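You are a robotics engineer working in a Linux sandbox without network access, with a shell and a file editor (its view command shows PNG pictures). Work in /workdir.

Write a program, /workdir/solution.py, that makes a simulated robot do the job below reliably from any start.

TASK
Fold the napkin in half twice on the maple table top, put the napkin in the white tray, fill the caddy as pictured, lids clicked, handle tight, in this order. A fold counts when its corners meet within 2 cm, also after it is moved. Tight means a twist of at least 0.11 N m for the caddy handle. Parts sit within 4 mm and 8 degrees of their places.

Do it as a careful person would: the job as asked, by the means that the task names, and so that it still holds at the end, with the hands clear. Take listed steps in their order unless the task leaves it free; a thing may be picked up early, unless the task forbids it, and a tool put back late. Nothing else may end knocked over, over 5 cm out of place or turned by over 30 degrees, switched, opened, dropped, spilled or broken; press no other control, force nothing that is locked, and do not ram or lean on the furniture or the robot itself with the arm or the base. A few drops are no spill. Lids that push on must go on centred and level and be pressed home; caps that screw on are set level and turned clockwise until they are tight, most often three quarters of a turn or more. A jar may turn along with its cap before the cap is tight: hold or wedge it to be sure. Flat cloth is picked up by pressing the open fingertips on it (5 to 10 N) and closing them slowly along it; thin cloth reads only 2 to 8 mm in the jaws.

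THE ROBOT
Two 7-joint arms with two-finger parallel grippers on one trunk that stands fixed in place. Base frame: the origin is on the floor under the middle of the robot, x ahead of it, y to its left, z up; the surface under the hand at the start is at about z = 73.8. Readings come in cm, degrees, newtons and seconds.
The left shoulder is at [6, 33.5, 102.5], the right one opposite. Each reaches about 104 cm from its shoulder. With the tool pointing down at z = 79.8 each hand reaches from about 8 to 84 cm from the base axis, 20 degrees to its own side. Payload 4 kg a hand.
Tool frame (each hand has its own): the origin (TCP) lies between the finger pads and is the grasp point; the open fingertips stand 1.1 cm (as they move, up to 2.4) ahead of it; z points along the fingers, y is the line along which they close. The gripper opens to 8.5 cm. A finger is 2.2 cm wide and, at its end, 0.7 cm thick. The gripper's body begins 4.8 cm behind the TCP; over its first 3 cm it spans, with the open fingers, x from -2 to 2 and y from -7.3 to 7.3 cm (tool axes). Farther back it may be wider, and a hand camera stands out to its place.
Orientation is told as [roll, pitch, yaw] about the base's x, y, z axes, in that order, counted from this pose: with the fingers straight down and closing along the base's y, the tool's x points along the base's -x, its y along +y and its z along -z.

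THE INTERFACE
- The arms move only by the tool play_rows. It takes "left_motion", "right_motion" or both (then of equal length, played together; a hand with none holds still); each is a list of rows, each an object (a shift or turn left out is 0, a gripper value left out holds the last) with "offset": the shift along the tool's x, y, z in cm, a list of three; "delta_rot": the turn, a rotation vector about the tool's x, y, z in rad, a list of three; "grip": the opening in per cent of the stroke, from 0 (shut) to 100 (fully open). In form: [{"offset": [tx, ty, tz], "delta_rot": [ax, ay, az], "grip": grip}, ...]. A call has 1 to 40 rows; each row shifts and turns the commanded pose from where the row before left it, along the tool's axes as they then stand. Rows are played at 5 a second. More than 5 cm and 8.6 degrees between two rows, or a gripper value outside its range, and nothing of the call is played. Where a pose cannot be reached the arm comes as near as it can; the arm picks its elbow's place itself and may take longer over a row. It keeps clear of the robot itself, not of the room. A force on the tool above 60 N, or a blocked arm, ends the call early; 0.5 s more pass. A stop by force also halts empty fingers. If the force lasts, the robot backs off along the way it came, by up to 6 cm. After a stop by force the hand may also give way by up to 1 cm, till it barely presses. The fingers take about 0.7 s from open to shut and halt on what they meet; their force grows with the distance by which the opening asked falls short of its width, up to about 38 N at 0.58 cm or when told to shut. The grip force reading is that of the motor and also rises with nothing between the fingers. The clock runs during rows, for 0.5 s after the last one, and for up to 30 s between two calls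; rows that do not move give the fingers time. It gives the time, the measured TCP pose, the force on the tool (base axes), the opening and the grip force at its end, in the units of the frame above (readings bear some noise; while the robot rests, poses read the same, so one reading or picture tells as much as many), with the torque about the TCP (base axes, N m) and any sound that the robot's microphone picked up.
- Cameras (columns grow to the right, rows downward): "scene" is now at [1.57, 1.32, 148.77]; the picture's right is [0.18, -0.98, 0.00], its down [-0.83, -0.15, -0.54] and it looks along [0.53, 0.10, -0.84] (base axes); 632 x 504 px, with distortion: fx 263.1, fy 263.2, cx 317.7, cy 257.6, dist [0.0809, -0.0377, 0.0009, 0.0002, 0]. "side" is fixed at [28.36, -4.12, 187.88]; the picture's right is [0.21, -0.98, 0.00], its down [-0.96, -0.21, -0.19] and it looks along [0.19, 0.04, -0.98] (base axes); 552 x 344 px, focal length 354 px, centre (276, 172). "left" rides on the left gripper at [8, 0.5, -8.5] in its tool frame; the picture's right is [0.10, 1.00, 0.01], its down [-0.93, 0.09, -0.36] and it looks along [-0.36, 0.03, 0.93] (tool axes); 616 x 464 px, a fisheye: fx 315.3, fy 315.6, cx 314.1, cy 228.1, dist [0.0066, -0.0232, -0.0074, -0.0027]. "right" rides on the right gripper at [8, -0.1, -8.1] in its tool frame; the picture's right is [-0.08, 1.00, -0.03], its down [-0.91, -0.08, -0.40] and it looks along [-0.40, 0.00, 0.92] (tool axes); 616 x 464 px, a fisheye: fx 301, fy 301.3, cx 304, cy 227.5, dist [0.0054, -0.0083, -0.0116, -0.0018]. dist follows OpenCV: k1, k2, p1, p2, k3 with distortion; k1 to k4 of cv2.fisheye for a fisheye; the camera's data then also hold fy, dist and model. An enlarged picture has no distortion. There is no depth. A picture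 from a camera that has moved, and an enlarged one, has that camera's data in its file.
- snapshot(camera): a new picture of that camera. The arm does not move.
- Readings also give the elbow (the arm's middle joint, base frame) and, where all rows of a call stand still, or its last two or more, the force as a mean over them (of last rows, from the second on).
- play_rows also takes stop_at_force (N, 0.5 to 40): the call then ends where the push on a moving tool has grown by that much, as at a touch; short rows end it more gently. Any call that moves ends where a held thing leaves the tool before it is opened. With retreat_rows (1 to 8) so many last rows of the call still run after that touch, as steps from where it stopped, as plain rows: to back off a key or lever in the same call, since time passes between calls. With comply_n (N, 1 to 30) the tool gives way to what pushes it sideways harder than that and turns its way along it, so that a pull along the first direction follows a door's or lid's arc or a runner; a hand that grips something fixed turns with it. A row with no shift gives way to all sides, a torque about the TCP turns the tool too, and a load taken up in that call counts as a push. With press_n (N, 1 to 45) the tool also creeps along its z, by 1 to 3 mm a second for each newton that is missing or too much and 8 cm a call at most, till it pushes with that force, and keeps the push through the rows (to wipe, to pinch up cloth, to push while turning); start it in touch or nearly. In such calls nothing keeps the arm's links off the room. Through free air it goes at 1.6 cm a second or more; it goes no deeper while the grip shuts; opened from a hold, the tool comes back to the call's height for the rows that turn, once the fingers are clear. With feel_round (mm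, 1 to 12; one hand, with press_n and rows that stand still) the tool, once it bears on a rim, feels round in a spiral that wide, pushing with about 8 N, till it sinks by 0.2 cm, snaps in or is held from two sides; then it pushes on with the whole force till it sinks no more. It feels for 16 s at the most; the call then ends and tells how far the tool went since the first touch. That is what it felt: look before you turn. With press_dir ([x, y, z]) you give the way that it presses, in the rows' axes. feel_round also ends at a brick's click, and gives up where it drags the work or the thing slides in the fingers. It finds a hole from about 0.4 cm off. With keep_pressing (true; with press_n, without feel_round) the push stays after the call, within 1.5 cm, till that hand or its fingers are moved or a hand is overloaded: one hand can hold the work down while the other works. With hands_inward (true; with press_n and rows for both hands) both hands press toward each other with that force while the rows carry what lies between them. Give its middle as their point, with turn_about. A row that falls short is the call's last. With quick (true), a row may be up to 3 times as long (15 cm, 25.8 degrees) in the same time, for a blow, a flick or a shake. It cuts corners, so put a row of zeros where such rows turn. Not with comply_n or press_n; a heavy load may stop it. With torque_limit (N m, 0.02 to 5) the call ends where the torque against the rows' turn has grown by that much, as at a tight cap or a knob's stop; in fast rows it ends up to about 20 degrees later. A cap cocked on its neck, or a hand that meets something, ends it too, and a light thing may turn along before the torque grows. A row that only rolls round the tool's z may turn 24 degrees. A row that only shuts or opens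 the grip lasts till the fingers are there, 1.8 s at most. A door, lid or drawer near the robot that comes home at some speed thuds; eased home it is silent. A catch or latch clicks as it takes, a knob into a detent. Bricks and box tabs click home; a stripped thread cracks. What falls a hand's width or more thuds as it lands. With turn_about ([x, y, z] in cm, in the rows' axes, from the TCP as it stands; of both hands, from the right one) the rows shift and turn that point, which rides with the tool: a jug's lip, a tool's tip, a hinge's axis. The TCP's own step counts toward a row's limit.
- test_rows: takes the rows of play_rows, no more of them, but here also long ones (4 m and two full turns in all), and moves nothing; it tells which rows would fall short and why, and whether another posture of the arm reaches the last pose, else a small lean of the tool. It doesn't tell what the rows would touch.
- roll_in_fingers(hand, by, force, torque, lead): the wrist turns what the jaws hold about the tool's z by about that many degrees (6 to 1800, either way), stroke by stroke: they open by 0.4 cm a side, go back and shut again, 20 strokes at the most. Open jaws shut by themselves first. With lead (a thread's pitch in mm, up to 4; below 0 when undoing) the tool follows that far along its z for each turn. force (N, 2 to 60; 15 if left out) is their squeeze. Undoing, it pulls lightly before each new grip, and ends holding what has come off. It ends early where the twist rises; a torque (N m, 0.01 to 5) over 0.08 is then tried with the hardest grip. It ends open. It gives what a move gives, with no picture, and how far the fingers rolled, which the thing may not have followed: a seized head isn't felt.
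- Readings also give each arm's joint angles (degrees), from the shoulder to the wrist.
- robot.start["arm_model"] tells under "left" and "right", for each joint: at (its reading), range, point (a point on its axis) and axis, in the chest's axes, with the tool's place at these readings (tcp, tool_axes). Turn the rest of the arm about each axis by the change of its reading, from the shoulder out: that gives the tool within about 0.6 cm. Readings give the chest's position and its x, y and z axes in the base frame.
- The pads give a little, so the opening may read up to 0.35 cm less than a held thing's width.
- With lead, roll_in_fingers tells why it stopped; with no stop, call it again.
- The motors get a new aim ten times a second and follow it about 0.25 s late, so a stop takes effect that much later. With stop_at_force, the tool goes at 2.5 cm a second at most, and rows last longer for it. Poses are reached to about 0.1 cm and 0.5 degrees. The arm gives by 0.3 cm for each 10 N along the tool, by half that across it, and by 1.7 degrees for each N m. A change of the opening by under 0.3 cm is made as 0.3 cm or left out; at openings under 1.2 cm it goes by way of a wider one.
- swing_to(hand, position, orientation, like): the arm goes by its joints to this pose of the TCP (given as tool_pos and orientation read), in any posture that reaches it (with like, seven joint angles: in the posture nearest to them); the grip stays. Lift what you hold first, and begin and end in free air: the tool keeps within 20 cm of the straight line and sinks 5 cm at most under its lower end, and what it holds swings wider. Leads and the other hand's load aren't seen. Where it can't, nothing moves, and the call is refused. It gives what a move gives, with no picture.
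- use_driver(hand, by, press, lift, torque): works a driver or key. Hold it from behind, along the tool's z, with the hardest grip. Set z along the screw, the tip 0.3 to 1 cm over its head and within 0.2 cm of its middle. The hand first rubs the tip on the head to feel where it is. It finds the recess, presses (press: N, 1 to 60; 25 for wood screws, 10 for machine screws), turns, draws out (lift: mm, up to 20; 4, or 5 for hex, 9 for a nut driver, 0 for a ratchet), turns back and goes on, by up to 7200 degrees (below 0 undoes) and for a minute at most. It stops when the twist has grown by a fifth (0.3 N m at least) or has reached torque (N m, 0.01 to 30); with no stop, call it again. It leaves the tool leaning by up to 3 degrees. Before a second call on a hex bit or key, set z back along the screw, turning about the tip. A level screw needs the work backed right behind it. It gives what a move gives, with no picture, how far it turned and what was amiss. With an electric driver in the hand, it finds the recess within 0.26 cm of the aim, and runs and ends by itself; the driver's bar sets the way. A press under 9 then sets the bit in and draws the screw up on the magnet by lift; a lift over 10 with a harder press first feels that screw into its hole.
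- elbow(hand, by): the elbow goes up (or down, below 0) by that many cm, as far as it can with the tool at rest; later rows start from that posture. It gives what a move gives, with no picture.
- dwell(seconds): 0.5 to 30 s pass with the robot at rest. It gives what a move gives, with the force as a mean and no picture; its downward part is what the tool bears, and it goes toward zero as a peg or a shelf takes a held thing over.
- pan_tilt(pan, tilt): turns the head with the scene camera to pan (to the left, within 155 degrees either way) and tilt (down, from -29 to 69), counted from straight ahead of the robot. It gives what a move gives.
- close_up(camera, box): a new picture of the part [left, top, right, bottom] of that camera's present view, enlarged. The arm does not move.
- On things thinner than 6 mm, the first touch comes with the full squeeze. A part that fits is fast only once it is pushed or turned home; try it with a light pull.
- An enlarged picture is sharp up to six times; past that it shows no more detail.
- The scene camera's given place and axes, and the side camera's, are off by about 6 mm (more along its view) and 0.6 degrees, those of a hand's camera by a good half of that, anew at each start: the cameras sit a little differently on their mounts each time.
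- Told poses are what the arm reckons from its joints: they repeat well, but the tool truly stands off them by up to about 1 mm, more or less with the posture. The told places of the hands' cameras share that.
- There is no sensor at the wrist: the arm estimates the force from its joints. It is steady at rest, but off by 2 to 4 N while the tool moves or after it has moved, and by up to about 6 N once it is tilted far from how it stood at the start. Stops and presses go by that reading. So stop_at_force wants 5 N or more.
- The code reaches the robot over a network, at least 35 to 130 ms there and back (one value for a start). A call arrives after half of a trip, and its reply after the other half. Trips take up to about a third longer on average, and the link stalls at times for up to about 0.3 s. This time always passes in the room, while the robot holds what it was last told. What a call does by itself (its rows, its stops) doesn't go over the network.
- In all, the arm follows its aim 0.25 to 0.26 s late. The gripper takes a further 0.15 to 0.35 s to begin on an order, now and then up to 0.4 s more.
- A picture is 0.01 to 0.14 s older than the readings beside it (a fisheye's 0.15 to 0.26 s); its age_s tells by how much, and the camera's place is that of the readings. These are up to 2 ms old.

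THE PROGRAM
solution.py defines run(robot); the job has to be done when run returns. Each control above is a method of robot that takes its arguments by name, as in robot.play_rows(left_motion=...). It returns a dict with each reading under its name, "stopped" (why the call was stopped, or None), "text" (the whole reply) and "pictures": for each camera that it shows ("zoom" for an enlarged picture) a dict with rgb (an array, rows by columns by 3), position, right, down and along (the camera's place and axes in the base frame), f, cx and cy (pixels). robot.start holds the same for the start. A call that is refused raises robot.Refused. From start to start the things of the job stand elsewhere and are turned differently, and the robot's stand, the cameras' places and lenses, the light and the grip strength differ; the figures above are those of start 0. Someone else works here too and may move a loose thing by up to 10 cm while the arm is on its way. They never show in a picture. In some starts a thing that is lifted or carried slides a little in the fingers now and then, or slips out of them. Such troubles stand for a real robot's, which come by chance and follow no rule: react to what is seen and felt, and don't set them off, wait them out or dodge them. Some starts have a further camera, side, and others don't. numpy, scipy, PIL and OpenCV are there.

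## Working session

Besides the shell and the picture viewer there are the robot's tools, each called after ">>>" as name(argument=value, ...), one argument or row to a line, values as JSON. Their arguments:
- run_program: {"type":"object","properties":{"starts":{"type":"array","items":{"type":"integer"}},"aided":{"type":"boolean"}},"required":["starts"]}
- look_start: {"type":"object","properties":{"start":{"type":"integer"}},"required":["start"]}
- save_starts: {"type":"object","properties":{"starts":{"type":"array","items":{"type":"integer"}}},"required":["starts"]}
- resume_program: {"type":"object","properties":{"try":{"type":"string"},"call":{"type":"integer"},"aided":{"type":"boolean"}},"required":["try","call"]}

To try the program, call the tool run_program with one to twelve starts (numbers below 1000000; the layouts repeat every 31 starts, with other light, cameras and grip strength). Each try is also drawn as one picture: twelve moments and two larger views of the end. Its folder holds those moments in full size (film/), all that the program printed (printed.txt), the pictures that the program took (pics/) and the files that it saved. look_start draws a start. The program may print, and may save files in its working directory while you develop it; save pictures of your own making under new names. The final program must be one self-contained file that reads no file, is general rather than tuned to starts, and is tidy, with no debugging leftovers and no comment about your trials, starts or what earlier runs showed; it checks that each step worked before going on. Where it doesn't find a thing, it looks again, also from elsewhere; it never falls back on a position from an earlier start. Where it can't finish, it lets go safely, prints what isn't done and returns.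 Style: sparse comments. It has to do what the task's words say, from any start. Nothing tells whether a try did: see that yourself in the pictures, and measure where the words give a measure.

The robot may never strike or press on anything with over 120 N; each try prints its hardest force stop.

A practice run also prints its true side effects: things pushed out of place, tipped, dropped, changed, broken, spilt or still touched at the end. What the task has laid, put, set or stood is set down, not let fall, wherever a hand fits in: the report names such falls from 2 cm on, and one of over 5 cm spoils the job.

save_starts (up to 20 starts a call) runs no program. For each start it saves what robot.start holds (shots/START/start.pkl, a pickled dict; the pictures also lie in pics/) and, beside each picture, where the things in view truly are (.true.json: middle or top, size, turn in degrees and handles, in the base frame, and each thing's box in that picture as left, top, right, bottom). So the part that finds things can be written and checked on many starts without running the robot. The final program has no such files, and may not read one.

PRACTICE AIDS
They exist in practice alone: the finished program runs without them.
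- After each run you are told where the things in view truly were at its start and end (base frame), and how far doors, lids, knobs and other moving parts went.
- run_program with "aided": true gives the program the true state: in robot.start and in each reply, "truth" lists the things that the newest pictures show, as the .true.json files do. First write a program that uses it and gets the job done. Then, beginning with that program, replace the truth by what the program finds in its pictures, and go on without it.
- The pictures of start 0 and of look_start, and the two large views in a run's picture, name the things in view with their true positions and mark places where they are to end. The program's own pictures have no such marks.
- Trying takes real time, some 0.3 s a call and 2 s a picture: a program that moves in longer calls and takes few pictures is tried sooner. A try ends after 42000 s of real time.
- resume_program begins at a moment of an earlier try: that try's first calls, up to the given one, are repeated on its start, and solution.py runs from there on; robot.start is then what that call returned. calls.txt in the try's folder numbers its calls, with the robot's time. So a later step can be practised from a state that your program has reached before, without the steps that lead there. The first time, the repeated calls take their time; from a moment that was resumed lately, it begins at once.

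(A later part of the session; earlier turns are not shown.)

```bash
cd /workdir && cat src/e_site.py
```

```text
ROUGH_TABLE_HEIGHT = 74.
STAND_FRONT = 17.
SMALLEST_HEAP = 70.
HANDLE, LYING_HANDLE = ('handle', 'wooden'), ('lying handle', 'wooden')
FINDERS = {'shaker': find_shakers, 'lid': find_lids}

Stance = collections.namedtuple('Stance', 'cost pos axes')

# A part's mark is the point on it that the pictures give; tipped is what a quarter turn makes of it.
Kind = collections.namedtuple('Kind', 'radius height length mark tipped')
KINDS = {'shaker': Kind(SHAKER_RADIUS, SHAKER_HEIGHT, 0, SHAKER_HEIGHT, None),
         'lid': Kind(LID_RADIUS, LID_HEIGHT, 0, LID_HEIGHT, None),
         'handle': Kind(HANDLE_RADIUS, HANDLE_LENGTH, 0, HANDLE_LENGTH, None),
         'lying shaker': Kind(SHAKER_RADIUS, 2 * SHAKER_RADIUS, SHAKER_HEIGHT, SHAKER_RADIUS, 'shaker'),
         'lying lid': Kind(LID_RADIUS, 2 * LID_RADIUS, LID_HEIGHT, LID_RADIUS, 'lid'),
         'lying handle': Kind(HANDLE_RADIUS, 2 * HANDLE_RADIUS, HANDLE_LENGTH, HANDLE_RADIUS, 'handle'),
         'upturned lid': Kind(LID_RADIUS, LID_HEIGHT, 0, LID_HEIGHT, 'lying lid')}


def hand_balls(gap):
    """The hand as balls in the tool frame: x, y, z and radius."""
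    reach, pad = tip_reach(gap), gap / 2
    finger = [(x, pad + 0.4 + 0.1 * z, reach - z, 0.45) for x in (-0.7, 0.7) for z in (0.45, 1.3, 2.2)]
    finger += [(0, pad + 0.8, reach - 3.4, 1.1), (0, pad + 1.5, reach - 5.2, 1.6), (0, 3.2 + pad / 2, -6.3, 2.)]
    half = np.array(finger + [(0, 1.6, -6.6, 2.)])
    body = [(0, 0, -12, 4.3), (0, 0, -18, 4.8), (0, 0, -24, 4.8), (0, 0, -30, 5.5), (-4.8, 0, -12.5, 2.2)]
    camera = [(8.6, 0, -9.7, 2.2), (6, 0, -12, 1.5), (5.5, 0, -18, 4.2), (5.8, 2.9, -16.3, 2.3), (5.8, -2.9, -16.3, 2.3)]
    return np.vstack([half, half * [1, -1, 1, 1], body, camera])


def part_posts(name, part):
    kind = KINDS[name[0]]
    end = max(0, kind.length / 2 - 1.2)
    return [(*(part.xy + s * way(part.yaw)), kind.radius + 0.3 * bool(s), part.foot + kind.height) for s in {-end, 0, end}]


def tilted(yaws, tilts):
    """All these yaws with all these leans about the line along which the fingers close."""
    yaws, tilts = (np.ravel(v).astype(float) for v in np.meshgrid(yaws, tilts))
    return yaws, (way(yaws) * tilts).T


class Site:
    """What stands where on the table, and how the hands get about between it."""

    def __init__(self, bot):
        self.bot = bot
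        self.ahead = bot.state['head pan, tilt'][0]
        self.table = self.caddy = self.tray = self.cloth = self.scene = self.arm = self.stood_at = None
        self.heap, self.refuted = [], []
        self.parts = {}
        self.fitted = {}

    def level(self, height):
        return (self.table.z if self.table else ROUGH_TABLE_HEIGHT) + height

    def well(self, colour):
        return self.caddy.xy + spun(WELLS[colour], self.caddy.yaw)

    def in_tray(self, xy, margin):
        return np.abs((xy - self.tray.xy) @ way(self.tray.yaw + np.array([0, 90]))).max(-1) < TRAY_HALF + margin

    def posts(self, skip=()):
        """Everything on the table as upright cylinders: x, y, radius and height."""
        posts = [post for name, part in self.parts.items() if name not in skip for post in part_posts(name, part)]
        posts += [(*(self.caddy.xy if name == HANDLE else self.well(name[1])), KINDS[name[0]].radius, top)
                  for name, top in self.fitted.items() if name not in skip]
        if 'caddy' not in skip:
            posts += [(*(self.caddy.xy + spun(offset, self.caddy.yaw)), 1.7, CADDY_HEIGHT)
                      for offset in itertools.product(np.linspace(-5.1, 5.1, 5), repeat=2)]
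        if 'tray' not in skip:
            rim = Outline.square(TRAY_HALF - 0.6, 0.3, 14).placed(self.tray.xy, self.tray.yaw)
            posts += [(p.real, p.imag, 0.8, TRAY_HEIGHT) for p in rim.points]
        if 'napkin' not in skip:
            posts += self.heap
        return np.reshape(posts, (-1, 4))

    def room(self, centres, radii, skip=()):
        """The distance from each ball to the nearest thing on the table."""
        heights = centres[..., 2] - self.table.z
        room = np.full(heights.shape, 30.)
        posts = self.posts(skip)
        flat = centres.reshape(-1, 3)[:, :2]
        posts = posts[np.all((posts[:, :2] > flat.min(0) - 10) & (posts[:, :2] < flat.max(0) + 10), axis=1)]
        for x, y, radius, top in posts:
            aside, above = np.hypot(centres[..., 0] - x, centres[..., 1] - y) - radius, heights - top
            room = np.minimum(room, np.hypot(np.maximum(aside, 0), np.maximum(above, 0))
                              + np.minimum(np.maximum(aside, above), 0))
        for foot, yaw in self.table.boards:
            behind, across = ((centres[..., :2] - foot) @ way(yaw + a) for a in (0, 90))
            beyond = np.array([(BOARD_SLOPE * heights - behind - 0.5) * 0.89, behind - BOARD_FOOT,
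                               np.abs(across) - BOARD_HALF - 0.5, heights - BOARD_HEIGHT])
            room = np.minimum(room, np.linalg.norm(np.maximum(beyond, 0), axis=0) + np.minimum(beyond.max(0), 0))
        return room - radii

    def room_at(self, xy, skip=()):
        return self.room(np.insert(np.asarray(xy, float), 2, self.table.z, axis=-1), 0., skip)

    def clearance(self, pos, axes, gap, skip=(), load=()):
        """The room that the hand and its load have at each of many poses."""
        balls = np.vstack([hand_balls(gap), *load])
        centres = pos[:, None] + np.einsum('nij,mj->nmi', axes, balls[:, :3])
        in_channel = np.clip(np.minimum(-self.table.local(centres)[..., 0], centres[..., 0] - STAND_FRONT), 0, None)
        over_table = np.hypot(np.maximum(centres[..., 2] - self.table.z, 0), in_channel) - balls[:, 3]
        over_table = np.where(balls[:, 2] < -4, over_table, 30)
        return np.minimum(self.room(centres, balls[:, 3], skip), over_table).min(1)

    def stances(self, arm, point, depth, yaws, leans, gap, skip=(), best_lean=0.):
        """Poses that have the point this deep along the fingers, each with a cost for strain and lack of room."""
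        axes = tool(yaws, leans)
        pos = point - axes[..., 2] * depth
        room = self.clearance(pos, axes, gap, skip)
        cost = (arm.strain(pos, axes, yaws) + 0.6 * np.linalg.norm(leans - best_lean, axis=1)
                + 80 * np.maximum(0, 0.5 - room) + 5 * np.maximum(0, 2 - room))
        return [Stance(*stance) for stance in zip(cost, pos, axes)]

    def stance(self, *arguments, **options):
        return min(self.stances(*arguments, **options), key=lambda stance: stance.cost)

    def route(self, arm, pos, R, gap=None, skip=(), load=()):
        """Poses that lead up, across and down to a pose; a longer way would also clear a shaker that has been moved."""
        widest, lowest = max(arm.gap, gap or 0), min(arm.pos[2], pos[2])
        if norm((pos - arm.pos)[:2]) > 6:
            balls = np.vstack([hand_balls(widest), *load])
            lowest = max(lowest, *(self.level(SHAKER_HEIGHT + 0.7) + (balls[:, 3] - balls[:, :3] @ axes[2]).max() for axes in (arm.axes, R)))
        for z in lowest + np.arange(0, 42, 1.5):
            first = arm.within_reach(at(arm.pos, max(z, arm.pos[2])), arm.axes)
            last = arm.within_reach(at(pos, max(z, pos[2])), R)
            across = arm.detour(last, R, (first, arm.axes), 1.5)
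            room = self.clearance(*map(np.array, zip(*across)), widest, skip, load)
            if room.min() > 1:
                break
        poses = arm.path(first) if norm(first - arm.pos) > 0.1 else []
        poses += poses[-1:] + arm.detour(last, R, (first, arm.axes), 3.5 if len(load) else 4.5)
        return poses + (poses[-1:] + arm.path(pos, R, start=poses[-1]) if norm(last - pos) > 0.1 else [])

    def travel(self, arm, pos, R, gap=None, skip=(), load=()):
        for _ in range(2):
            poses = self.route(arm, pos, R, gap, skip, load)
            stopped = arm.play(arm.rows(poses + poses[-1:] * 2, gap))
            if stopped and len(load):
                raise Trouble(stopped)
            if norm(arm.pos - pos) < 0.8 and angle_between(arm.axes, R) < 2.5:
                return
            blocked = norm(arm.force) > 9
            self.unwind(arm, pos, R)
            if blocked:
                break
        raise Trouble(f'the {arm.name} hand does not reach its place')

    def unwind(self, arm, pos, R):
        """Take up a fresh posture high above a pose."""
        arm.move(arm.within_reach(at(arm.pos, max(arm.pos[2], self.level(30))), arm.axes))
        with contextlib.suppress(Trouble):
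            arm.swing(arm.within_reach(at(pos, max(pos[2], self.level(34))), R), R)

    def parking(self, arm):
        bearing = arm.side * 38 + self.ahead * (1.5 if arm.side * self.ahead > 0 else 0.5)
        return at(arm.shoulder[:2] + 35 * way(bearing), ROUGH_TABLE_HEIGHT + 33), tool(bearing + 180)

    def park(self, *arms):
        """Take the hands out of the head camera's view."""
        motions = {}
        for arm in arms or self.bot.arms:
            pos, R = self.parking(arm)
            if norm(arm.pos - pos) > 2:
                motions[arm] = arm.rows(self.route(arm, pos, R) if self.tray else arm.path(pos, R))
        if motions:
            self.bot.play(motions)
        for arm in motions:
            if arm.joints[5] < 0 or arm.joints[1] < -10 or norm(arm.pos - self.parking(arm)[0]) > 5:
                self.unwind(arm, *self.parking(arm))

    def explore(self):
        """Find the table, the caddy, the tray and the napkin, turning the head where they are not in view."""
        straight = self.ahead
        for pan in (0, -30, 30, -60, 60):
            self.ahead = straight + pan
            self.park()
            self.bot.call('pan_tilt', pan=self.ahead, tilt=56)
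            self.scene = view = self.bot.panorama()
            self.bot.whites['scene'] = view.white = white_of(view.rgb)
            self.table = Table(view, self.level(0))
            self.bot.wood = view.wood = self.table.wood
            if self.take_stock() and self.cloth.area > SMALLEST_HEAP:
                self.arm = self.arm or min(self.bot.arms, key=lambda arm: norm(self.caddy.xy - arm.shoulder[:2]) + 8 * arm.side)
                return
        raise Trouble('the caddy, the tray and the napkin are not all to be seen')

    def survey(self):
        self.park()
        self.scene = self.bot.panorama()
        self.take_stock()

    def take_stock(self):
        view, table = self.scene, self.table
        caddy = find_caddy(view, table.spot(28, 35), 42, self.level(CADDY_HEIGHT), table.in_view) or self.caddy
        tray = find_tray(view, table.spot(28, 70), 48, self.level(TRAY_HEIGHT), table.in_view) or self.tray
        if not (caddy and tray):
            return False
        self.caddy, self.tray = caddy, tray
        known, self.parts = self.parts, {}
        for name, part in known.items():
            seen = name[0] not in FINDERS and part.score > 0.5 and self.sight(view, name, part.xy, 2., part.foot)
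            if seen:
                self.parts[name] = part._replace(xy=seen.xy)
        self.add_sightings(view, table.spot(28, table.local(caddy.xy)[1] + 10), 42)
        self.cloth = Cloth(self, view, table.spot(24, table.local(tray.xy)[1] - 18), 44)
        self.heap = self.cloth.posts()
        return True

    def look_at_tray(self):
        view = self.bot.zoom('scene', at(self.tray.xy, self.table.z), 26)
        tray = find_tray(view, self.tray.xy, 28, self.level(TRAY_HEIGHT), self.table.in_view)
        if tray and tray.score > 0.62:
            self.tray = tray

    def look_at_cloth(self, middle, radius=22):
        self.cloth = Cloth(self, self.bot.zoom('scene', at(middle, self.table.z), radius), middle, radius + 8)
        self.heap = self.cloth.posts()
        if self.cloth.area < 20:
            raise Trouble('the napkin is not to be seen')

    def sight(self, view, name, middle, radius, foot=0., allowed=None):
        """Where a picture shows this part round about a place, or None."""
        (kind, colour), allowed = name, allowed or within(middle, radius)
        z = self.level(foot + KINDS[kind].mark)
        if name == HANDLE:
            seen = find_upright_handle(view, middle, radius, z)
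        elif kind == 'lying shaker':
            seen = find_lying_shaker(view, middle, radius, z, allowed, colour)
        elif KINDS[kind].length:
            seen = find_lying(view, middle, radius, z, allowed, LID_PROFILE if colour in HUES else HANDLE_PROFILE, colour)
        else:
            found = FINDERS[kind.split()[-1]](view, middle, radius + 4, z, allowed)
            seen = next((part for part in found if hue_gap(part.shade, colour) < 40), None)
        return seen and seen._replace(foot=foot)

    def state_of(self, name):
        """The name under which a part is known, whichever way up it is, or None."""
        return next((other for other in (*self.parts, *self.fitted)
                     if other[1] == name[1] and other[0].split()[-1] == name[0].split()[-1]), None)

    def add_sightings(self, view, middle, half):
        """Note the parts in a picture that are not yet known."""
        for kind, find in FINDERS.items():
            seen = by_colour(find(view, middle, half, self.level(KINDS[kind].mark), self.unclaimed))
            self.parts.update({(kind, colour): part for colour, part in seen.items() if not self.state_of((kind, colour))})
        self.add_fallen(view, HANDLE, middle, half)

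    def add_fallen(self, view, name, middle, half):
        """Look for a missing part on its side, also on top of the caddy."""
        if self.state_of(name):
            return
        lying = (f'lying {name[0].split()[-1]}', name[1])
        seen = [(lying, self.sight(view, lying, middle, half, 0., self.off_tray))]
        if name[1] in HUES or self.stood_at is not None:
            seen.append((lying, self.sight(view, lying, self.caddy.xy, CADDY_HALF, CADDY_HEIGHT, self.on_caddy)))
        if name[1] not in HUES and self.stood_at is not None:
            seen.append((HANDLE, self.sight(view, HANDLE, self.stood_at, 12)))
        name, part = max(seen, key=lambda pair: pair[1].score if pair[1] else 0)
        if part:
            self.parts[name] = part

    def unclaimed(self, view, xy, z):
        """Which places on a level are in view and do not show a thing that is known already."""
        free = self.table.in_view(view, xy, z)
        claims = [(self.caddy.xy, CADDY_HALF, CADDY_HEIGHT), (self.tray.xy, TRAY_HALF, TRAY_HEIGHT)]
        claims += [(part.xy, 1.7, height) for name, part in self.parts.items() if name != LYING_HANDLE
                   for height in np.arange(KINDS[name[0]].height, 0, -1.4)]
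        claims += [(self.well(name[1]), 1.7, height) for name, top in self.fitted.items() if name != HANDLE
                   for height in (top, top - 2)]
        for middle, radius, height in claims:
            seen_at = view.eye[:2] + (middle - view.eye[:2]) * (view.eye[2] - z) / (view.eye[2] - self.level(height))
            free &= np.linalg.norm(xy - seen_at, axis=-1) > radius
        return free & (self.table.local(xy)[..., 1] < self.table.local(self.tray.xy)[1] + 5)

    def unrefuted(self, xy):
        return np.all([np.linalg.norm(xy - spot, axis=-1) > 2.5 for spot in self.refuted], axis=0)

    def off_tray(self, view, xy, z):
        """A strip of wood between the tray and the napkin can look like the handle."""
        return self.unclaimed(view, xy, z) & ~self.in_tray(xy, 4.) & self.unrefuted(xy)

    def on_caddy(self, view, xy, z):
        return within(self.caddy.xy, CADDY_HALF + 1)(view, xy, z) & self.unrefuted(xy)

    def bareness(self, spots, radius):
        """The share of bare wood round each spot."""
        photo = Photo(self.scene, self.caddy.xy, 45, self.table.z, 0.25)
        return photo.read(photo.mean(np.abs(photo.tint - self.table.wood) < 0.16, radius), spots)

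    def feel_table(self):
        """Find the table's height by touching a bare spot beside the caddy."""
        arm, table = self.arm, self.table
        spots = Plan(self.caddy.xy, 30, 1.5).xy
        bare = self.bareness(spots, 4.5)
        room = np.minimum(self.room_at(spots), table.local(spots).min(2))
        worth = (60 * bare + 3 * np.minimum(room, 7) - 0.1 * np.linalg.norm(spots - table.spot(16, 36), axis=2)
                 - np.maximum(0, np.abs(np.linalg.norm(spots - arm.shoulder[:2], axis=2) - 50) - 16))
        spot = spots[np.unravel_index(worth.argmax(), worth.shape)]
        _, pos, R = self.stance(arm, at(spot, table.z), tip_reach(0), *tilted(range(0, 360, 15), [0]), 0)
        self.travel(arm, pos + 9 * UP, R, 0)
        arm.move(pos + 4 * UP, R)
        if not arm.move(pos - 4 * UP, R, speed=0.4, stop_at_force=6):
            raise Trouble('the table top was not felt')
        table.z = arm.tip[2]
        arm.shift(5 * UP)

    def landmarks(self, view):
        """Where a picture shows the rings and the round parts."""
        marks, top = {}, self.level(CADDY_HEIGHT)
        caddy = find_caddy(view, self.caddy.xy, 12, top, within(self.caddy.xy, 3))
        for colour in WELLS if caddy else ():
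            xy, _, share = snap(view, RING, caddy.xy + spun(WELLS[colour], caddy.yaw), 0, top, 0.2, turns=False)
            marks['ring', colour] = at(xy, top), share
        for name, part in self.parts.items():
            top = self.level(KINDS[name[0]].mark)
            if name[0] in FINDERS and view.sees(at(part.xy, top), 40):
                for seen in FINDERS[name[0]](view, part.xy, 6, top, within(part.xy, 2.5))[:1]:
                    marks[name] = at(seen.xy, top), seen.score
        return {name: view.project(point) for name, (point, share) in marks.items() if share > 0.7}

    def calibrate(self):
        """Look at the caddy from several sides and find how the cameras truly sit on their mounts."""
        arm, bot = self.arm, self.bot
        crowd = np.mean([self.caddy.xy] + [part.xy for part in self.parts.values()], axis=0)
        shots = [(0, self.scene, self.landmarks(self.scene))]
        for roll, height, share in ((-100, 20, 0.6), (-40, 11, 0.), (20, 22, 1.), (100, 13, 0.2)):
            point = at(self.caddy.xy + share * (crowd - self.caddy.xy), self.level(height))
            outward = arm.bearing(point)
            yaws, tilts = np.meshgrid(outward + 180 + roll + np.array([-15, 0, 15]), np.arange(0, 31, 5))
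            _, pos, R = self.stance(arm, point, 0, yaws.ravel(), np.outer(tilts, way(outward)), STROKE)
            self.travel(arm, pos, R, STROKE)
            view = bot.look(arm.name)
            if len(shots) == 1:
                bot.whites[arm.name] = view.white = self.cast_of(view)
            shots.append((1, view, self.landmarks(view)))
        errors = adjust_mounts(shots, self.caddy, self.parts, self.table.z)
        bot.errors['scene'], bot.errors[arm.name] = errors
        self.scene = self.scene.remounted(errors[0], self.scene.axes)
        self.table = Table(self.scene, self.table.z)
        self.take_stock()

    def cast_of(self, view):
        """A camera's colour cast, from how it shows the bare wood."""
        photo = Photo(self.scene, view.eye, 14, self.table.z, 0.5)
        rgb = view.sample(photo.points(self.table.z))
        shades = tint(rgb[(np.abs(photo.tint - self.table.wood) < 0.1) & (rgb.max(2) < 250) & (rgb.max(2) > 70)])
        return np.median(shades.real) + 1j * np.median(shades.imag) - self.table.wood if len(shades) else 0j


def adjust_mounts(shots, caddy, parts, table):
    """The mounting errors of the head's and the hand's camera that make all pictures agree."""
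    names = [name for name in parts if name[0] in FINDERS]

    def misses(guess):
        places = {('ring', colour): at(guess[12:14] + spun(well, guess[14]), table + CADDY_HEIGHT)
                  for colour, well in WELLS.items()}
        places.update({name: at(xy, table + KINDS[name[0]].mark) for name, xy in zip(names, guess[15:].reshape(-1, 2))})
        result = [guess[:12] / np.repeat([0.7, 0.6, 0.4, 0.35], 3)]
        for camera, view, marks in shots:
            view = view.remounted(guess[6 * camera:6 * camera + 6], view.axes)
            result += [(view.project(places[name]) - pixel) / 0.6 for name, pixel in marks.items()]
        return np.concatenate(result)

    guess = np.concatenate([np.zeros(12), caddy.xy, [caddy.yaw]] + [parts[name].xy for name in names])
    for loss in ('soft_l1', 'cauchy'):
        guess = optimize.least_squares(misses, guess, loss=loss, f_scale=2.5).x
    log('calib', guess[:12], 'rms', np.sqrt(np.mean(misses(guess)[12:] ** 2)) * 0.6, [len(s[2]) for s in shots])  # DEV
    return guess[:6], guess[6:12]
```

```bash
cd /workdir && cat src/f_parts.py src/g_caddy.py
```

```text
ALL_ROUND = range(0, 360, 10)
TILTS = range(-40, 41, 5)

Grasp = collections.namedtuple('Grasp', 'width gap tips back')
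GRASPS = {'shaker': Grasp(3.6, 5.2, 3., 1.3), 'lying shaker': Grasp(3.6, 5.2, 0.5, 1.3),
          'handle': Grasp(2.75, 4.6, 6.3, 1.6), 'lying handle': Grasp(1.4, 3.2, 0.3, 1.05),
          'lid': Grasp(3.9, 5.2, 0.2, 0.6), 'lying lid': Grasp(3.9, 5.4, 0.7, 1.2),
          'upturned lid': Grasp(3.9, 5.2, 0.2, 0.6)}


def title(name):
    return f'{name[1]} {name[0].split()[-1]}'


class Picker:
    """Picks up, rights and sets down the small parts."""

    def __init__(self, site):
        self.site, self.bot, self.arm = site, site.bot, site.arm
        self.name = self.offset = self.grip_axes = self.grip_yaw = None

    def grips(self, name, part, tilts=TILTS, skip=(), facing=0.):
        """For each tilt, the best way to hold a part from above."""
        grasp, lying = GRASPS[name[0]], bool(KINDS[name[0]].length)
        if lying:
            yaws, leans = tilted(part.yaw + facing + np.repeat([0, -20, 20], 3), tilts)
            leans += (way(yaws + 90) * np.resize([0, -14, 14], len(yaws))).T
        else:
            yaws, leans = tilted(ALL_ROUND, tilts)
        rise = np.abs(tool(yaws, leans)[:, 2]) @ [1.1, grasp.gap / 2, grasp.back]
        points = at(part.xy, self.site.level(part.foot + grasp.tips)) + np.outer(rise, UP)
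        stances = self.site.stances(self.arm, points, tip_reach(grasp.width) - grasp.back, yaws, leans, grasp.gap,
                                    (name, *skip))
        askew = np.abs(wrap(yaws - part.yaw, 180)) * lying
        stances = [stance._replace(cost=stance.cost + more) for stance, more in zip(stances, askew)]
        each = len(stances) // len(tilts)
        return [min(stances[i:i + each], key=lambda stance: stance.cost) for i in range(0, len(stances), each)]

    def chooser(self, name, goal, skip=()):
        """Chooses the grip that suits both the part's place and its goal."""
        lying = bool(KINDS[name[0]].length)

        def choose(part):
            pairs = [pair for facing in (0, 180)[:1 + lying]
                     for pair in zip(self.grips(name, part, facing=facing), self.grips(name, goal, TILTS, skip, facing))]
            return min(pairs, key=lambda pair: pair[0].cost + (0.3 if lying else 1) * pair[1].cost)[0]
        return choose

    def hover(self, stance, gap=None, height=7.):
        """Go above a pose, higher where something is in the way, and take a picture."""
        site, arm, R = self.site, self.arm, stance.axes
        carried = ([self.name], self.load()) if self.name else ()
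        for more in np.arange(0, 8, 1.5):
            pos = arm.within_reach(stance.pos + (height + more) * UP, R)
            if site.clearance(pos[None], R[None], gap or arm.gap, *carried) > 0.8:
                break
        site.travel(arm, pos, R, gap, *carried)
        return self.bot.look(arm.name)

    def approach(self, name, choose):
        """Hover over a part and find it in the hand's picture; search for it and right it where need be."""
        site = self.site
        for _ in range(7):
            state = site.state_of(name) or self.search(name)
            if state != name:
                self.tip_over(state)
                continue
            view = self.hover(choose(site.parts[name]), GRASPS[name[0]].gap)
            known = site.parts.pop(name)
            seen = site.sight(view, name, known.xy, 2.5, known.foot)
            if not seen:
                site.refuted += [known.xy] * bool(KINDS[name[0]].length and known.score < 1)
            elif name[0] == 'lid' and is_hollow(view, seen.xy, site.level(LID_HEIGHT)):
                site.parts['upturned lid', name[1]] = seen
            else:
                return seen._replace(yaw=known.yaw + wrap(seen.yaw - known.yaw, 180) * bool(KINDS[name[0]].length))
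        raise Trouble(f'the {title(name)} is not where it was seen')

    def take(self, name, choose):
        """Grip a part in the way that choose gives for it."""
        self.site.parts[name] = self.approach(name, choose)
        self.grasp(name, choose)

    def grasp(self, name, choose):
        site, arm, grasp, seen = self.site, self.arm, GRASPS[name[0]], self.site.parts[name]
        cost, pos, R = choose(seen)
        if angle_between(R, arm.axes) > 12:
            self.hover(Stance(0, pos, R))
        arm.move(pos + 4.5 * UP, R)
        if arm.move(pos, R, speed=0.5, settle=1, stop_at_force=8) and arm.pos[2] > pos[2] + 0.3:
            arm.shift(6 * UP)
            if cost > 40 and not seen.foot and KINDS[name[0]].height < SHAKER_HEIGHT:
                self.nudge(name)
            raise Trouble(f'the fingers met something on their way to the {title(name)}')
        arm.grip(0)
        if abs(arm.gap - grasp.width + 0.1) > 0.4:
            self.let_go(max(grasp.gap, arm.gap + 0.6))
            raise Trouble(f'the fingers missed the {title(name)}')
        if name[0] in FINDERS:
            seen = site.sight(self.bot.look(arm.name), name, seen.xy, 1., seen.foot) or seen
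        self.offset = arm.axes.T @ (at(seen.xy, site.level(seen.foot + KINDS[name[0]].mark)) - arm.pos) * [1, 0, 1]
        self.name, self.grip_axes = name, arm.axes
        self.grip_yaw = seen.yaw + wrap(heading(arm.axes[:, 1]) + 90 - seen.yaw, 180)
        del site.parts[name]

    def nudge(self, name):
        """Push a low part that leaves the fingers no room out into the open."""
        site, arm, kind, part = self.site, self.arm, KINDS[name[0]], self.site.parts[name]
        posts, options = np.array(part_posts(name, part)), []
        for toward, aside in itertools.product(range(0, 360, 10), (-0.7, 0, 0.7)):
            track = posts[:, None, :2] + np.outer(np.arange(7), way(toward))
            room = np.minimum(site.room_at(track, [name]), site.table.local(track).min(2) - 3).min(0)
            behind = np.abs(way(toward - part.yaw)) @ (kind.length / 2, kind.radius) if kind.length else kind.radius
            start = at(part.xy + spun((-behind - 1.6, aside), toward), site.level(0.8))
            cost, pos, R = site.stance(arm, start, tip_reach(0), *tilted(toward + np.arange(0, 360, 90), (-20, 0, 20)), 0, [name])
            cost += 60 * (room[0] - room.min()) - 8 * min(room[-1], 5) + 5 * abs(aside)
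            options.append((cost, pos, R, at((behind + 6) * way(toward), 0)))
        _, pos, R, push = min(options, key=lambda option: option[0])
        log('nudge', name, round(_), push)  # DEV
        site.travel(arm, arm.within_reach(pos + 7 * UP, R), R, 0)
        del site.parts[name]
        if not arm.move(pos, R, speed=0.5, stop_at_force=8):
            arm.shift(push, speed=0.3, stop_at_force=8)
        arm.move(arm.within_reach(arm.pos + 7 * UP, R))

    def load(self):
        """The held part as balls in the tool frame."""
        kind = KINDS[self.name[0]]
        if kind.length:
            spots = [at(post, 0) for post in part_posts(self.name, Sighting(np.zeros(2), self.grip_yaw))]
        else:
            spots = [-UP * (kind.height - 1.2), -UP * 0.2]
        return [(*(self.offset + self.grip_axes.T @ spot), kind.radius + 0.2) for spot in spots]

    def placings(self, mark, spins=ALL_ROUND, skip=(), tip=np.eye(3)):
        """Ways to bring the held part's mark to a point, turned about the upright by each spin."""
        yaws, leans = yaw_and_lean(np.array([turn(UP, spin) @ tip @ self.grip_axes for spin in spins]))
        return self.site.stances(self.arm, mark - tool(yaws, leans) @ self.offset, 0, yaws, leans,
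                                 GRASPS[self.name[0]].width + 1, (self.name, *skip))

    def is_holding(self):
        return bool(self.name) and abs(self.arm.gap - GRASPS[self.name[0]].width + 0.1) < 0.6

    def check_hold(self):
        if not self.is_holding():
            raise Trouble(f'the {title(self.name)} slipped out of the fingers')

    def has_slid(self, view):
        self.check_hold()
        mark = self.arm.pos + self.arm.axes @ self.offset
        if self.name[0] == 'lid':
            seen = Sighting(*snap(view, lid_outline(view, mark[:2], mark[2]), mark[:2], 0, mark[2], turns=False))
        else:
            seen = self.site.sight(view, self.name, mark[:2], 1.5, mark[2] - self.site.level(KINDS[self.name[0]].mark))
        log('slid', self.name, seen and (self.arm.axes[:2, :2].T @ (seen.xy - mark[:2]), round(seen.score, 2))) if not seen or norm(seen.xy - mark[:2]) > 0.1 else 0  # DEV
        return not seen or seen.score < 0.3 or norm(seen.xy - mark[:2]) > 0.18

    def lower(self, stance, above=1.5, force=6):
        """Come down on a pose until the part bears; gives how high above the pose that was."""
        is_borne = self.arm.move(stance.pos + above * UP, stance.axes, speed=0.5, settle=1, stop_at_force=10)
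        self.check_hold()
        if not is_borne:
            self.arm.move(stance.pos - 0.5 * UP, stance.axes, speed=0.3, stop_at_force=force)
        return self.arm.pos[2] - stance.pos[2]

    def let_go(self, gap=None, rise=6.):
        arm = self.arm
        arm.grip(gap or GRASPS[self.name[0]].width + 1.1)
        arm.move(arm.within_reach(arm.pos + rise * UP, arm.axes), speed=2.5)
        self.name = None

    def set_down(self, xy, yaws):
        name, site, spins = self.name, self.site, np.subtract(yaws, self.grip_yaw)
        stances = self.placings(at(xy, site.level(KINDS[name[0]].mark)), spins)
        best = np.argmin([stance.cost + 0.02 * abs(wrap(spin)) for stance, spin in zip(stances, spins)])
        _, pos, R = stances[best]
        site.travel(self.arm, self.arm.within_reach(pos + 7 * UP, R), R, None, [name], self.load())
        if self.lower(stances[best]) > 1.1 and not self.has_slid(self.bot.look(self.arm.name)):
            raise Trouble(f'something is in the way where the {title(name)} was to go')
        site.parts[name] = Sighting(np.array(xy), yaws[best])
        self.let_go()

    def move(self, name, xy, yaws):
        self.take(name, self.chooser(name, Sighting(xy, yaws[0])))
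        self.set_down(xy, yaws)

    def free_spot(self, name, wanted):
        """The place with the most room among those that wanted rates well, and the ways a part may face there."""
        site, lying = self.site, bool(KINDS[name[0]].length)
        spots = np.array([site.table.spot(depth, side) for depth in range(4, 42) for side in range(4, 60)])
        far = np.linalg.norm(spots - self.arm.shoulder[:2], axis=1)
        handy = 3 * site.bareness(spots, 3.) - 0.1 * np.maximum(0, 33 - far) - 0.6 * np.maximum(0, far - 68)
        options = []
        for yaw in site.table.yaw + np.arange(0, 180 if lying else 1, 30):
            ends = [(spots + (x, y), radius) for x, y, radius, _ in part_posts(name, Sighting(np.zeros(2), yaw))]
            room = np.min([np.minimum(site.room_at(xy, [name]) - radius, site.table.local(xy).min(1) - 3.5)
                           for xy, radius in ends], axis=0)
            worth = np.minimum(room, 3.5) + 8 * np.minimum(room, 1) + np.min([wanted(xy) for xy, _ in ends], 0) + handy
            options.append((worth.max(), spots[worth.argmax()], yaw + np.arange(0, 360, 180 if lying else 10)))
        return max(options, key=lambda option: option[0])[1:]

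    def side_grip(self, name, part, tilt=-50):
        """The slanting grip with which a lying part can be tipped onto its foot."""
        point = at(part.xy, self.site.level(max(1.7, KINDS[name[0]].mark)))
        return self.site.stances(self.arm, point, 1.4, *tilted([part.yaw + 180], [tilt]), GRASPS[name[0]].gap, [name])[0]

    def stage(self, name):
        """A clear place and direction for a part in which the side grip is easy; an upturned lid is tipped without a turn."""
        site, options, tilts = self.site, [], [-50] if KINDS[name[0]].length else [-50, 40]
        for depth, side in itertools.product(range(8, 34, 4), range(10, 60, 4)):
            xy = site.table.spot(depth, side)
            room, far = site.room_at(xy, [name]), max(0, norm(xy - self.arm.shoulder[:2]) - 58)
            for turned in range(-75, 76, 25) if room > 4.5 else ():
                part = Sighting(xy, self.arm.bearing(xy) + turned)
                cramp = 20 * max(0, 6 - room) - 2 * min(room, 11) - min(depth, 12)
                options.append((sum(self.side_grip(name, part, tilt).cost for tilt in tilts) + cramp + far, part))
        if not options:
            raise Trouble(f'there is no room to right the {title(name)}')
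        return min(options, key=lambda option: option[0])[1]

    def foot_is_ahead(self, name, part):
        """Look at the end that should be the foot; the handle's has the screw hole."""
        site = self.site
        point = at(part.xy + (7 if name == LYING_HANDLE else -6) * way(part.yaw), site.level(8.5))
        view = self.hover(site.stance(self.arm, point, 0, *tilted([part.yaw + 180], range(-20, 21, 5)), 6.), 6., 0)
        seen = site.sight(view, name, part.xy, 2.5)
        if not seen:
            raise Trouble(f'the {title(name)} is not where it was laid')
        if name == LYING_HANDLE:
            return has_hole(view, at(seen.xy + HANDLE_LENGTH / 2 * way(part.yaw), site.level(HANDLE_RADIUS)))
        return abs(wrap(seen.yaw - part.yaw)) < 90

    def lay_ready(self, name):
        site, stage = self.site, self.stage(name)
        for _ in range(3):
            self.move(name, stage.xy, [stage.yaw] if KINDS[name[0]].length else ALL_ROUND)
            site.parts[name] = stage
            if name[0].endswith('lid') or self.foot_is_ahead(name, stage):
                return
            site.parts[name] = stage._replace(yaw=stage.yaw + 180)
        raise Trouble(f'the foot of the {title(name)} is not to be seen')

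    def tip_over(self, name, is_ready=False):
        """Give a part a quarter turn toward the way it should stand."""
        site, arm, kind = self.site, self.arm, KINDS[name[0]]
        if not kind.tipped:
            raise Trouble(f'the {title(name)} does not lie as it seemed to')
        if not is_ready:
            self.lay_ready(name)
        (self.grasp if is_ready else self.take)(name, functools.partial(self.side_grip, name))
        xy = (arm.pos + arm.axes @ self.offset)[:2]
        upward = turn(at(way(self.grip_yaw + 90), 0), 90)
        spins = ALL_ROUND if kind.length else [0]
        stances = self.placings(at(xy, site.level(kind.length / 2 or kind.radius)), spins, tip=upward)
        stance = stances[np.argmin([stance.cost + 0.05 * abs(wrap(spin)) for stance, spin in zip(stances, spins)])]
        if arm.shift(4.5 * UP, speed=2) or arm.move(stance.pos + 2 * UP, stance.axes):
            raise Trouble(f'the {title(name)} slipped while it was tipped')
        self.lower(stance, force=5)
        arm.grip(max(4., GRASPS[name[0]].gap))
        self.name, tipped = None, (kind.tipped, name[1])
        arm.move(arm.within_reach(arm.pos - 5 * arm.axes[:, 2] + 2 * UP, arm.axes), speed=1.5)
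        site.parts[tipped] = Sighting(xy, self.grip_yaw)
        if tipped == HANDLE:
            site.stood_at = xy
        if KINDS[kind.tipped].tipped:
            self.tip_over(tipped, True)

    def search(self, name):
        """Look for a part with the head's camera, then with the hand's from several places."""
        site = self.site
        site.survey()
        site.add_fallen(site.scene, name, site.table.spot(28, 31), 33)
        for depth, side in ((26, 14), (10, 18), (30, 38), (12, 44)):
            if site.state_of(name):
                break
            point = at(site.table.spot(depth, side), site.level(24))
            view = self.hover(site.stance(self.arm, point, 0, *tilted(ALL_ROUND, TILTS), STROKE), STROKE, 0)
            site.add_sightings(view, point[:2], 22)
            site.add_fallen(view, name, point[:2], 22)
        if not site.state_of(name):
            site.refuted = []
            raise Trouble(f'the {title(name)} is not to be found')
        return site.state_of(name)

    def recover(self):
        """After a mishap: set down close by what is still held, and take stock again."""
        arm = self.arm
        for _ in range(2):
            self.bot.wait(0.5)
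            if not self.name or arm.gap < 0.8:
                break
            here = arm.pos[:2]
            with contextlib.suppress(Trouble):
                self.set_down(*self.free_spot(self.name, lambda spots: -0.3 * np.abs(np.linalg.norm(spots - here, axis=1) - 8)))
        if self.name and arm.gap > 0.8:
            arm.move(at(arm.pos, self.site.level(2.)), speed=0.4, stop_at_force=6)
            self.let_go(arm.gap + 1.1)
        self.name = None
        self.site.survey()

    def persist(self, step, *arguments, tries=10):
        for attempt in range(tries):
            try:
                if attempt:
                    self.recover()
                return step(*arguments)
            except Trouble as trouble:
                if attempt == tries - 1:
                    raise
                print(f'{trouble}; trying again')


WELL_FLOOR, STUD_REST, LID_SEAT = 0.8, 3., 6.2
THREAD_PITCH, FREE_TURNS = 0.1, 5.2


class Assembly:
    """Builds the caddy: the handle, then the shakers, then their lids."""

    def __init__(self, picker):
        self.picker, self.site, self.bot, self.arm = picker, picker.site, picker.bot, picker.arm
        self.home = self.site.caddy

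    def relocate_caddy(self, view):
        site = self.site
        top = site.level(CADDY_HEIGHT)
        caddy = (find_caddy(view, site.caddy.xy, 12, top, within(site.caddy.xy, 2))
                 or find_caddy(view, site.caddy.xy, 22, top, site.table.in_view))
        if not caddy:
            raise Trouble('the caddy is not in view')
        moved = norm(caddy.xy - site.caddy.xy) + abs(wrap(caddy.yaw - site.caddy.yaw)) / 12
        site.caddy = caddy
        return moved

    def bring(self, goal, skip):
        """Carry the held part over its goal in the caddy, look at both and give the pose that seats it."""
        picker = self.picker
        for _ in range(3):
            stances = picker.placings(goal(), skip=skip)
            best = int(np.argmin([stance.cost for stance in stances]))
            aside = stances[best]._replace(pos=stances[best].pos - 3 * at(unit(stances[best].axes[:2, 0]), 0))
            view = picker.hover(aside, height=7.5)
            if picker.has_slid(view):
                raise Trouble(f'the {title(picker.name)} slid in the fingers')
            if self.relocate_caddy(view) < 1.5:
                return view, lambda mark: picker.placings(mark, [ALL_ROUND[best]], skip)[0]
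        raise Trouble('the caddy keeps moving')

    def feel_in(self, stance):
        self.arm.play([{}] * 5, press_n=8, feel_round=3, press_dir=(self.arm.axes.T @ -UP).tolist())
        self.arm.move(at(self.arm.pos, stance.pos[2] - 0.4), speed=0.3, stop_at_force=6)
        return self.arm.pos[2] - stance.pos[2]

    def mount_handle(self):
        site, picker = self.site, self.picker
        picker.take(HANDLE, lambda part: picker.grips(HANDLE, part, [0])[0])

        def goal():
            return at(site.caddy.xy, site.level(STUD_REST + HANDLE_LENGTH))

        stance = self.bring(goal, ['caddy'])[1](goal())
        if picker.lower(stance, 2.2) > 0.25 and self.feel_in(stance) > 0.25:
            raise Trouble('the handle did not go on the stud')
        picker.name = None
        site.fitted[HANDLE] = CADDY_HEIGHT + HANDLE_LENGTH

    def roll(self, angle, step=23., sink=0., **options):
        count = int(np.ceil(abs(angle) / step)) or 1
        row = {'delta_rot': [0, 0, np.radians(angle) / count], 'offset': [0, 0, sink / count]}
        return self.arm.play([row] * count, **options)

    def wound(self):
        """How far the wrist has rolled clockwise from its middle."""
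        return self.arm.side * self.arm.joints[6]

    def regrip_knob(self, wound=-160.):
        """Open, roll the wrist back, and shut again round the knob where the picture shows the caddy."""
        arm, site = self.arm, self.site
        arm.grip(4.4)
        self.roll(wound - self.wound())
        self.relocate_caddy(self.bot.look(arm.name))
        arm.move(at(site.caddy.xy, site.level(11.2)), tool(yaw_and_lean(arm.axes)[0]))
        arm.grip(0)
        if arm.gap < 2.2:
            self.picker.let_go(4.6)
            raise Trouble('the fingers missed the knob')

    def twist_of(self, angle, step):
        self.roll(angle, step, press_n=6)
        return self.arm.reading('ft_torque')[2]

    def tighten(self):
        """Turn under a light press, which keeps the caddy from turning along; true once the twist is there.

        A lower reading will do where the hand sinks, for then the pads slide round a knob that turns no further.
        """
        twists, height = [0.], self.arm.pos[2]
        while len(twists) < 15 and self.wound() < 105:
            twists.append(self.twist_of(24, 8))
            if twists[-1] > 0.15 and twists[-1] + twists[-2] > 0.36:
                twist = np.mean([self.twist_of(3, 1.5) for _ in range(10)])
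                log('twists', np.array(twists), round(twist, 2))  # DEV
                if twist > (0.11 if self.arm.pos[2] < height - 0.6 else 0.18):
                    return True
        return False

    def spin_on(self):
        """Run the handle down its thread in long strokes, as long as the caddy does not turn along."""
        left = 360 * FREE_TURNS
        for _ in range(9):
            before = self.site.caddy.yaw
            self.regrip_knob()
            if left < 20 or abs(wrap(self.site.caddy.yaw - before)) > 15:
                break
            angle = min(left, 155 - self.wound())
            self.arm.play([{'offset': [0, 0, 0.1]}])
            self.roll(angle, sink=THREAD_PITCH * angle / 360)
            left -= angle

    def return_to_knob(self):
        site, picker = self.site, self.picker
        for _ in range(3):
            view = picker.hover(picker.grips(HANDLE, site.caddy._replace(foot=STUD_REST), [0])[0], 4.6)
            if self.relocate_caddy(view) < 0.5:
                break
        if not site.sight(view, HANDLE, site.caddy.xy, 1., STUD_REST - 0.3):
            del site.fitted[HANDLE]
            raise Trouble('the handle is off the stud')
        self.regrip_knob()

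    def screw_handle(self):
        if HANDLE in self.site.fitted:
            self.return_to_knob()
        else:
            self.mount_handle()
            self.home = self.home._replace(xy=self.site.caddy.xy)
            self.spin_on()
        for _ in range(10):
            if self.tighten():
                return self.set_caddy_back()
            self.regrip_knob()
        self.picker.let_go(4.6)
        raise Trouble('the handle does not get tight')

    def set_caddy_back(self):
        """Where the caddy has turned along, lift it by its handle and set it down as it stood."""
        arm, site, home = self.arm, self.site, self.home
        self.regrip_knob(60.)
        if abs(wrap(site.caddy.yaw - home.yaw)) > 10 or norm(site.caddy.xy - home.xy) > 2:
            pos, R = at(home.xy, arm.pos[2]), turn(UP, home.yaw - site.caddy.yaw) @ arm.axes
            arm.shift(0.5 * UP, speed=0.3)
            arm.move(pos + 0.5 * UP, R, speed=0.6)
            arm.move(pos - 0.3 * UP, R, speed=0.2, stop_at_force=6)
            site.caddy = home
        self.picker.let_go(4.6)

    def seat_shaker(self, colour):
        site, picker, name = self.site, self.picker, ('shaker', colour)
        picker.take(name, picker.chooser(name, Sighting(site.well(colour), 0., foot=WELL_FLOOR)))

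        def goal():
            return at(site.well(colour), site.level(WELL_FLOOR + SHAKER_HEIGHT))

        stance = self.bring(goal, [])[1](goal())
        self.arm.move(at(stance.pos, self.arm.pos[2]), stance.axes)
        if picker.lower(stance, 3.) > 0.4 and self.feel_in(stance) > 0.4:
            raise Trouble(f'the {title(name)} did not go into its well')
        picker.check_hold()
        site.fitted[name] = WELL_FLOOR + SHAKER_HEIGHT
        picker.let_go()

    def set_lid(self, colour):
        """Set a lid on its shaker; one that lies there without having clicked is set anew."""
        site, picker, name, shaker = self.site, self.picker, ('lid', colour), ('shaker', colour)
        if site.fitted.pop(name, None):
            site.parts[name] = Sighting(site.well(colour), 0., foot=LID_SEAT)
        picker.take(name, picker.chooser(name, Sighting(site.well(colour), 0., foot=LID_SEAT), [shaker]))
        top = site.level(LID_SEAT + LID_HEIGHT)
        view, seat = self.bring(lambda: at(site.well(colour), top), [shaker])
        seen = site.sight(view, shaker, site.well(colour), 0.6, WELL_FLOOR)
        log('shaker off well', seen and seen.xy - site.well(colour)) if not seen or norm(seen.xy - site.well(colour)) > 0.2 else 0  # DEV
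        stance = seat(at(seen.xy if seen else site.well(colour), top))
        self.arm.move(at(stance.pos, self.arm.pos[2]), stance.axes)
        if picker.lower(stance, 2.2, 8) > 0.3 and self.feel_in(stance) > 0.3:
            raise Trouble(f'the {title(name)} does not sit on its shaker')
        picker.check_hold()
        site.fitted[name] = LID_SEAT + LID_HEIGHT
        picker.let_go(rise=2.6)

    def press_lid(self, colour, heard):
        """Press on the lid with the shut fingertips, harder each time until it clicks, and then home."""
        site, arm = self.site, self.arm
        arm.grip(0)
        R = arm.axes
        pos = at(site.well(colour), site.level(LID_SEAT + LID_HEIGHT)) - tip_reach(0) * R[:, 2]
        pos += R[:, 0] * np.clip(15 * R[2, 0], -1, 1)
        arm.move(pos + 0.4 * UP, R, speed=1.)
        press = functools.partial(arm.play, [{}] * 5, press_dir=(R.T @ -UP).tolist())
        for force in (24, 34, 45):
            press(press_n=force)
            if self.bot.clicks > heard:
                z = arm.pos[2]  # DEV
                press(press_n=max(force, 30))
                log('lid', force, round(z - pos[2], 2), round(arm.pos[2] - pos[2], 2))  # DEV
                break
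        arm.move(pos + 6 * UP, R, speed=2.)

    def close_shaker(self, colour):
        heard = self.bot.clicks
        self.set_lid(colour)
        self.press_lid(colour, heard)
        if self.bot.clicks == heard:
            raise Trouble(f'the {colour} lid did not click')

    def build(self):
        self.picker.persist(self.screw_handle)
        for step in (self.seat_shaker, self.close_shaker):
            for colour in sorted(WELLS, key=lambda colour: -norm(self.site.well(colour) - self.arm.shoulder[:2])):
                self.picker.persist(step, colour)
```

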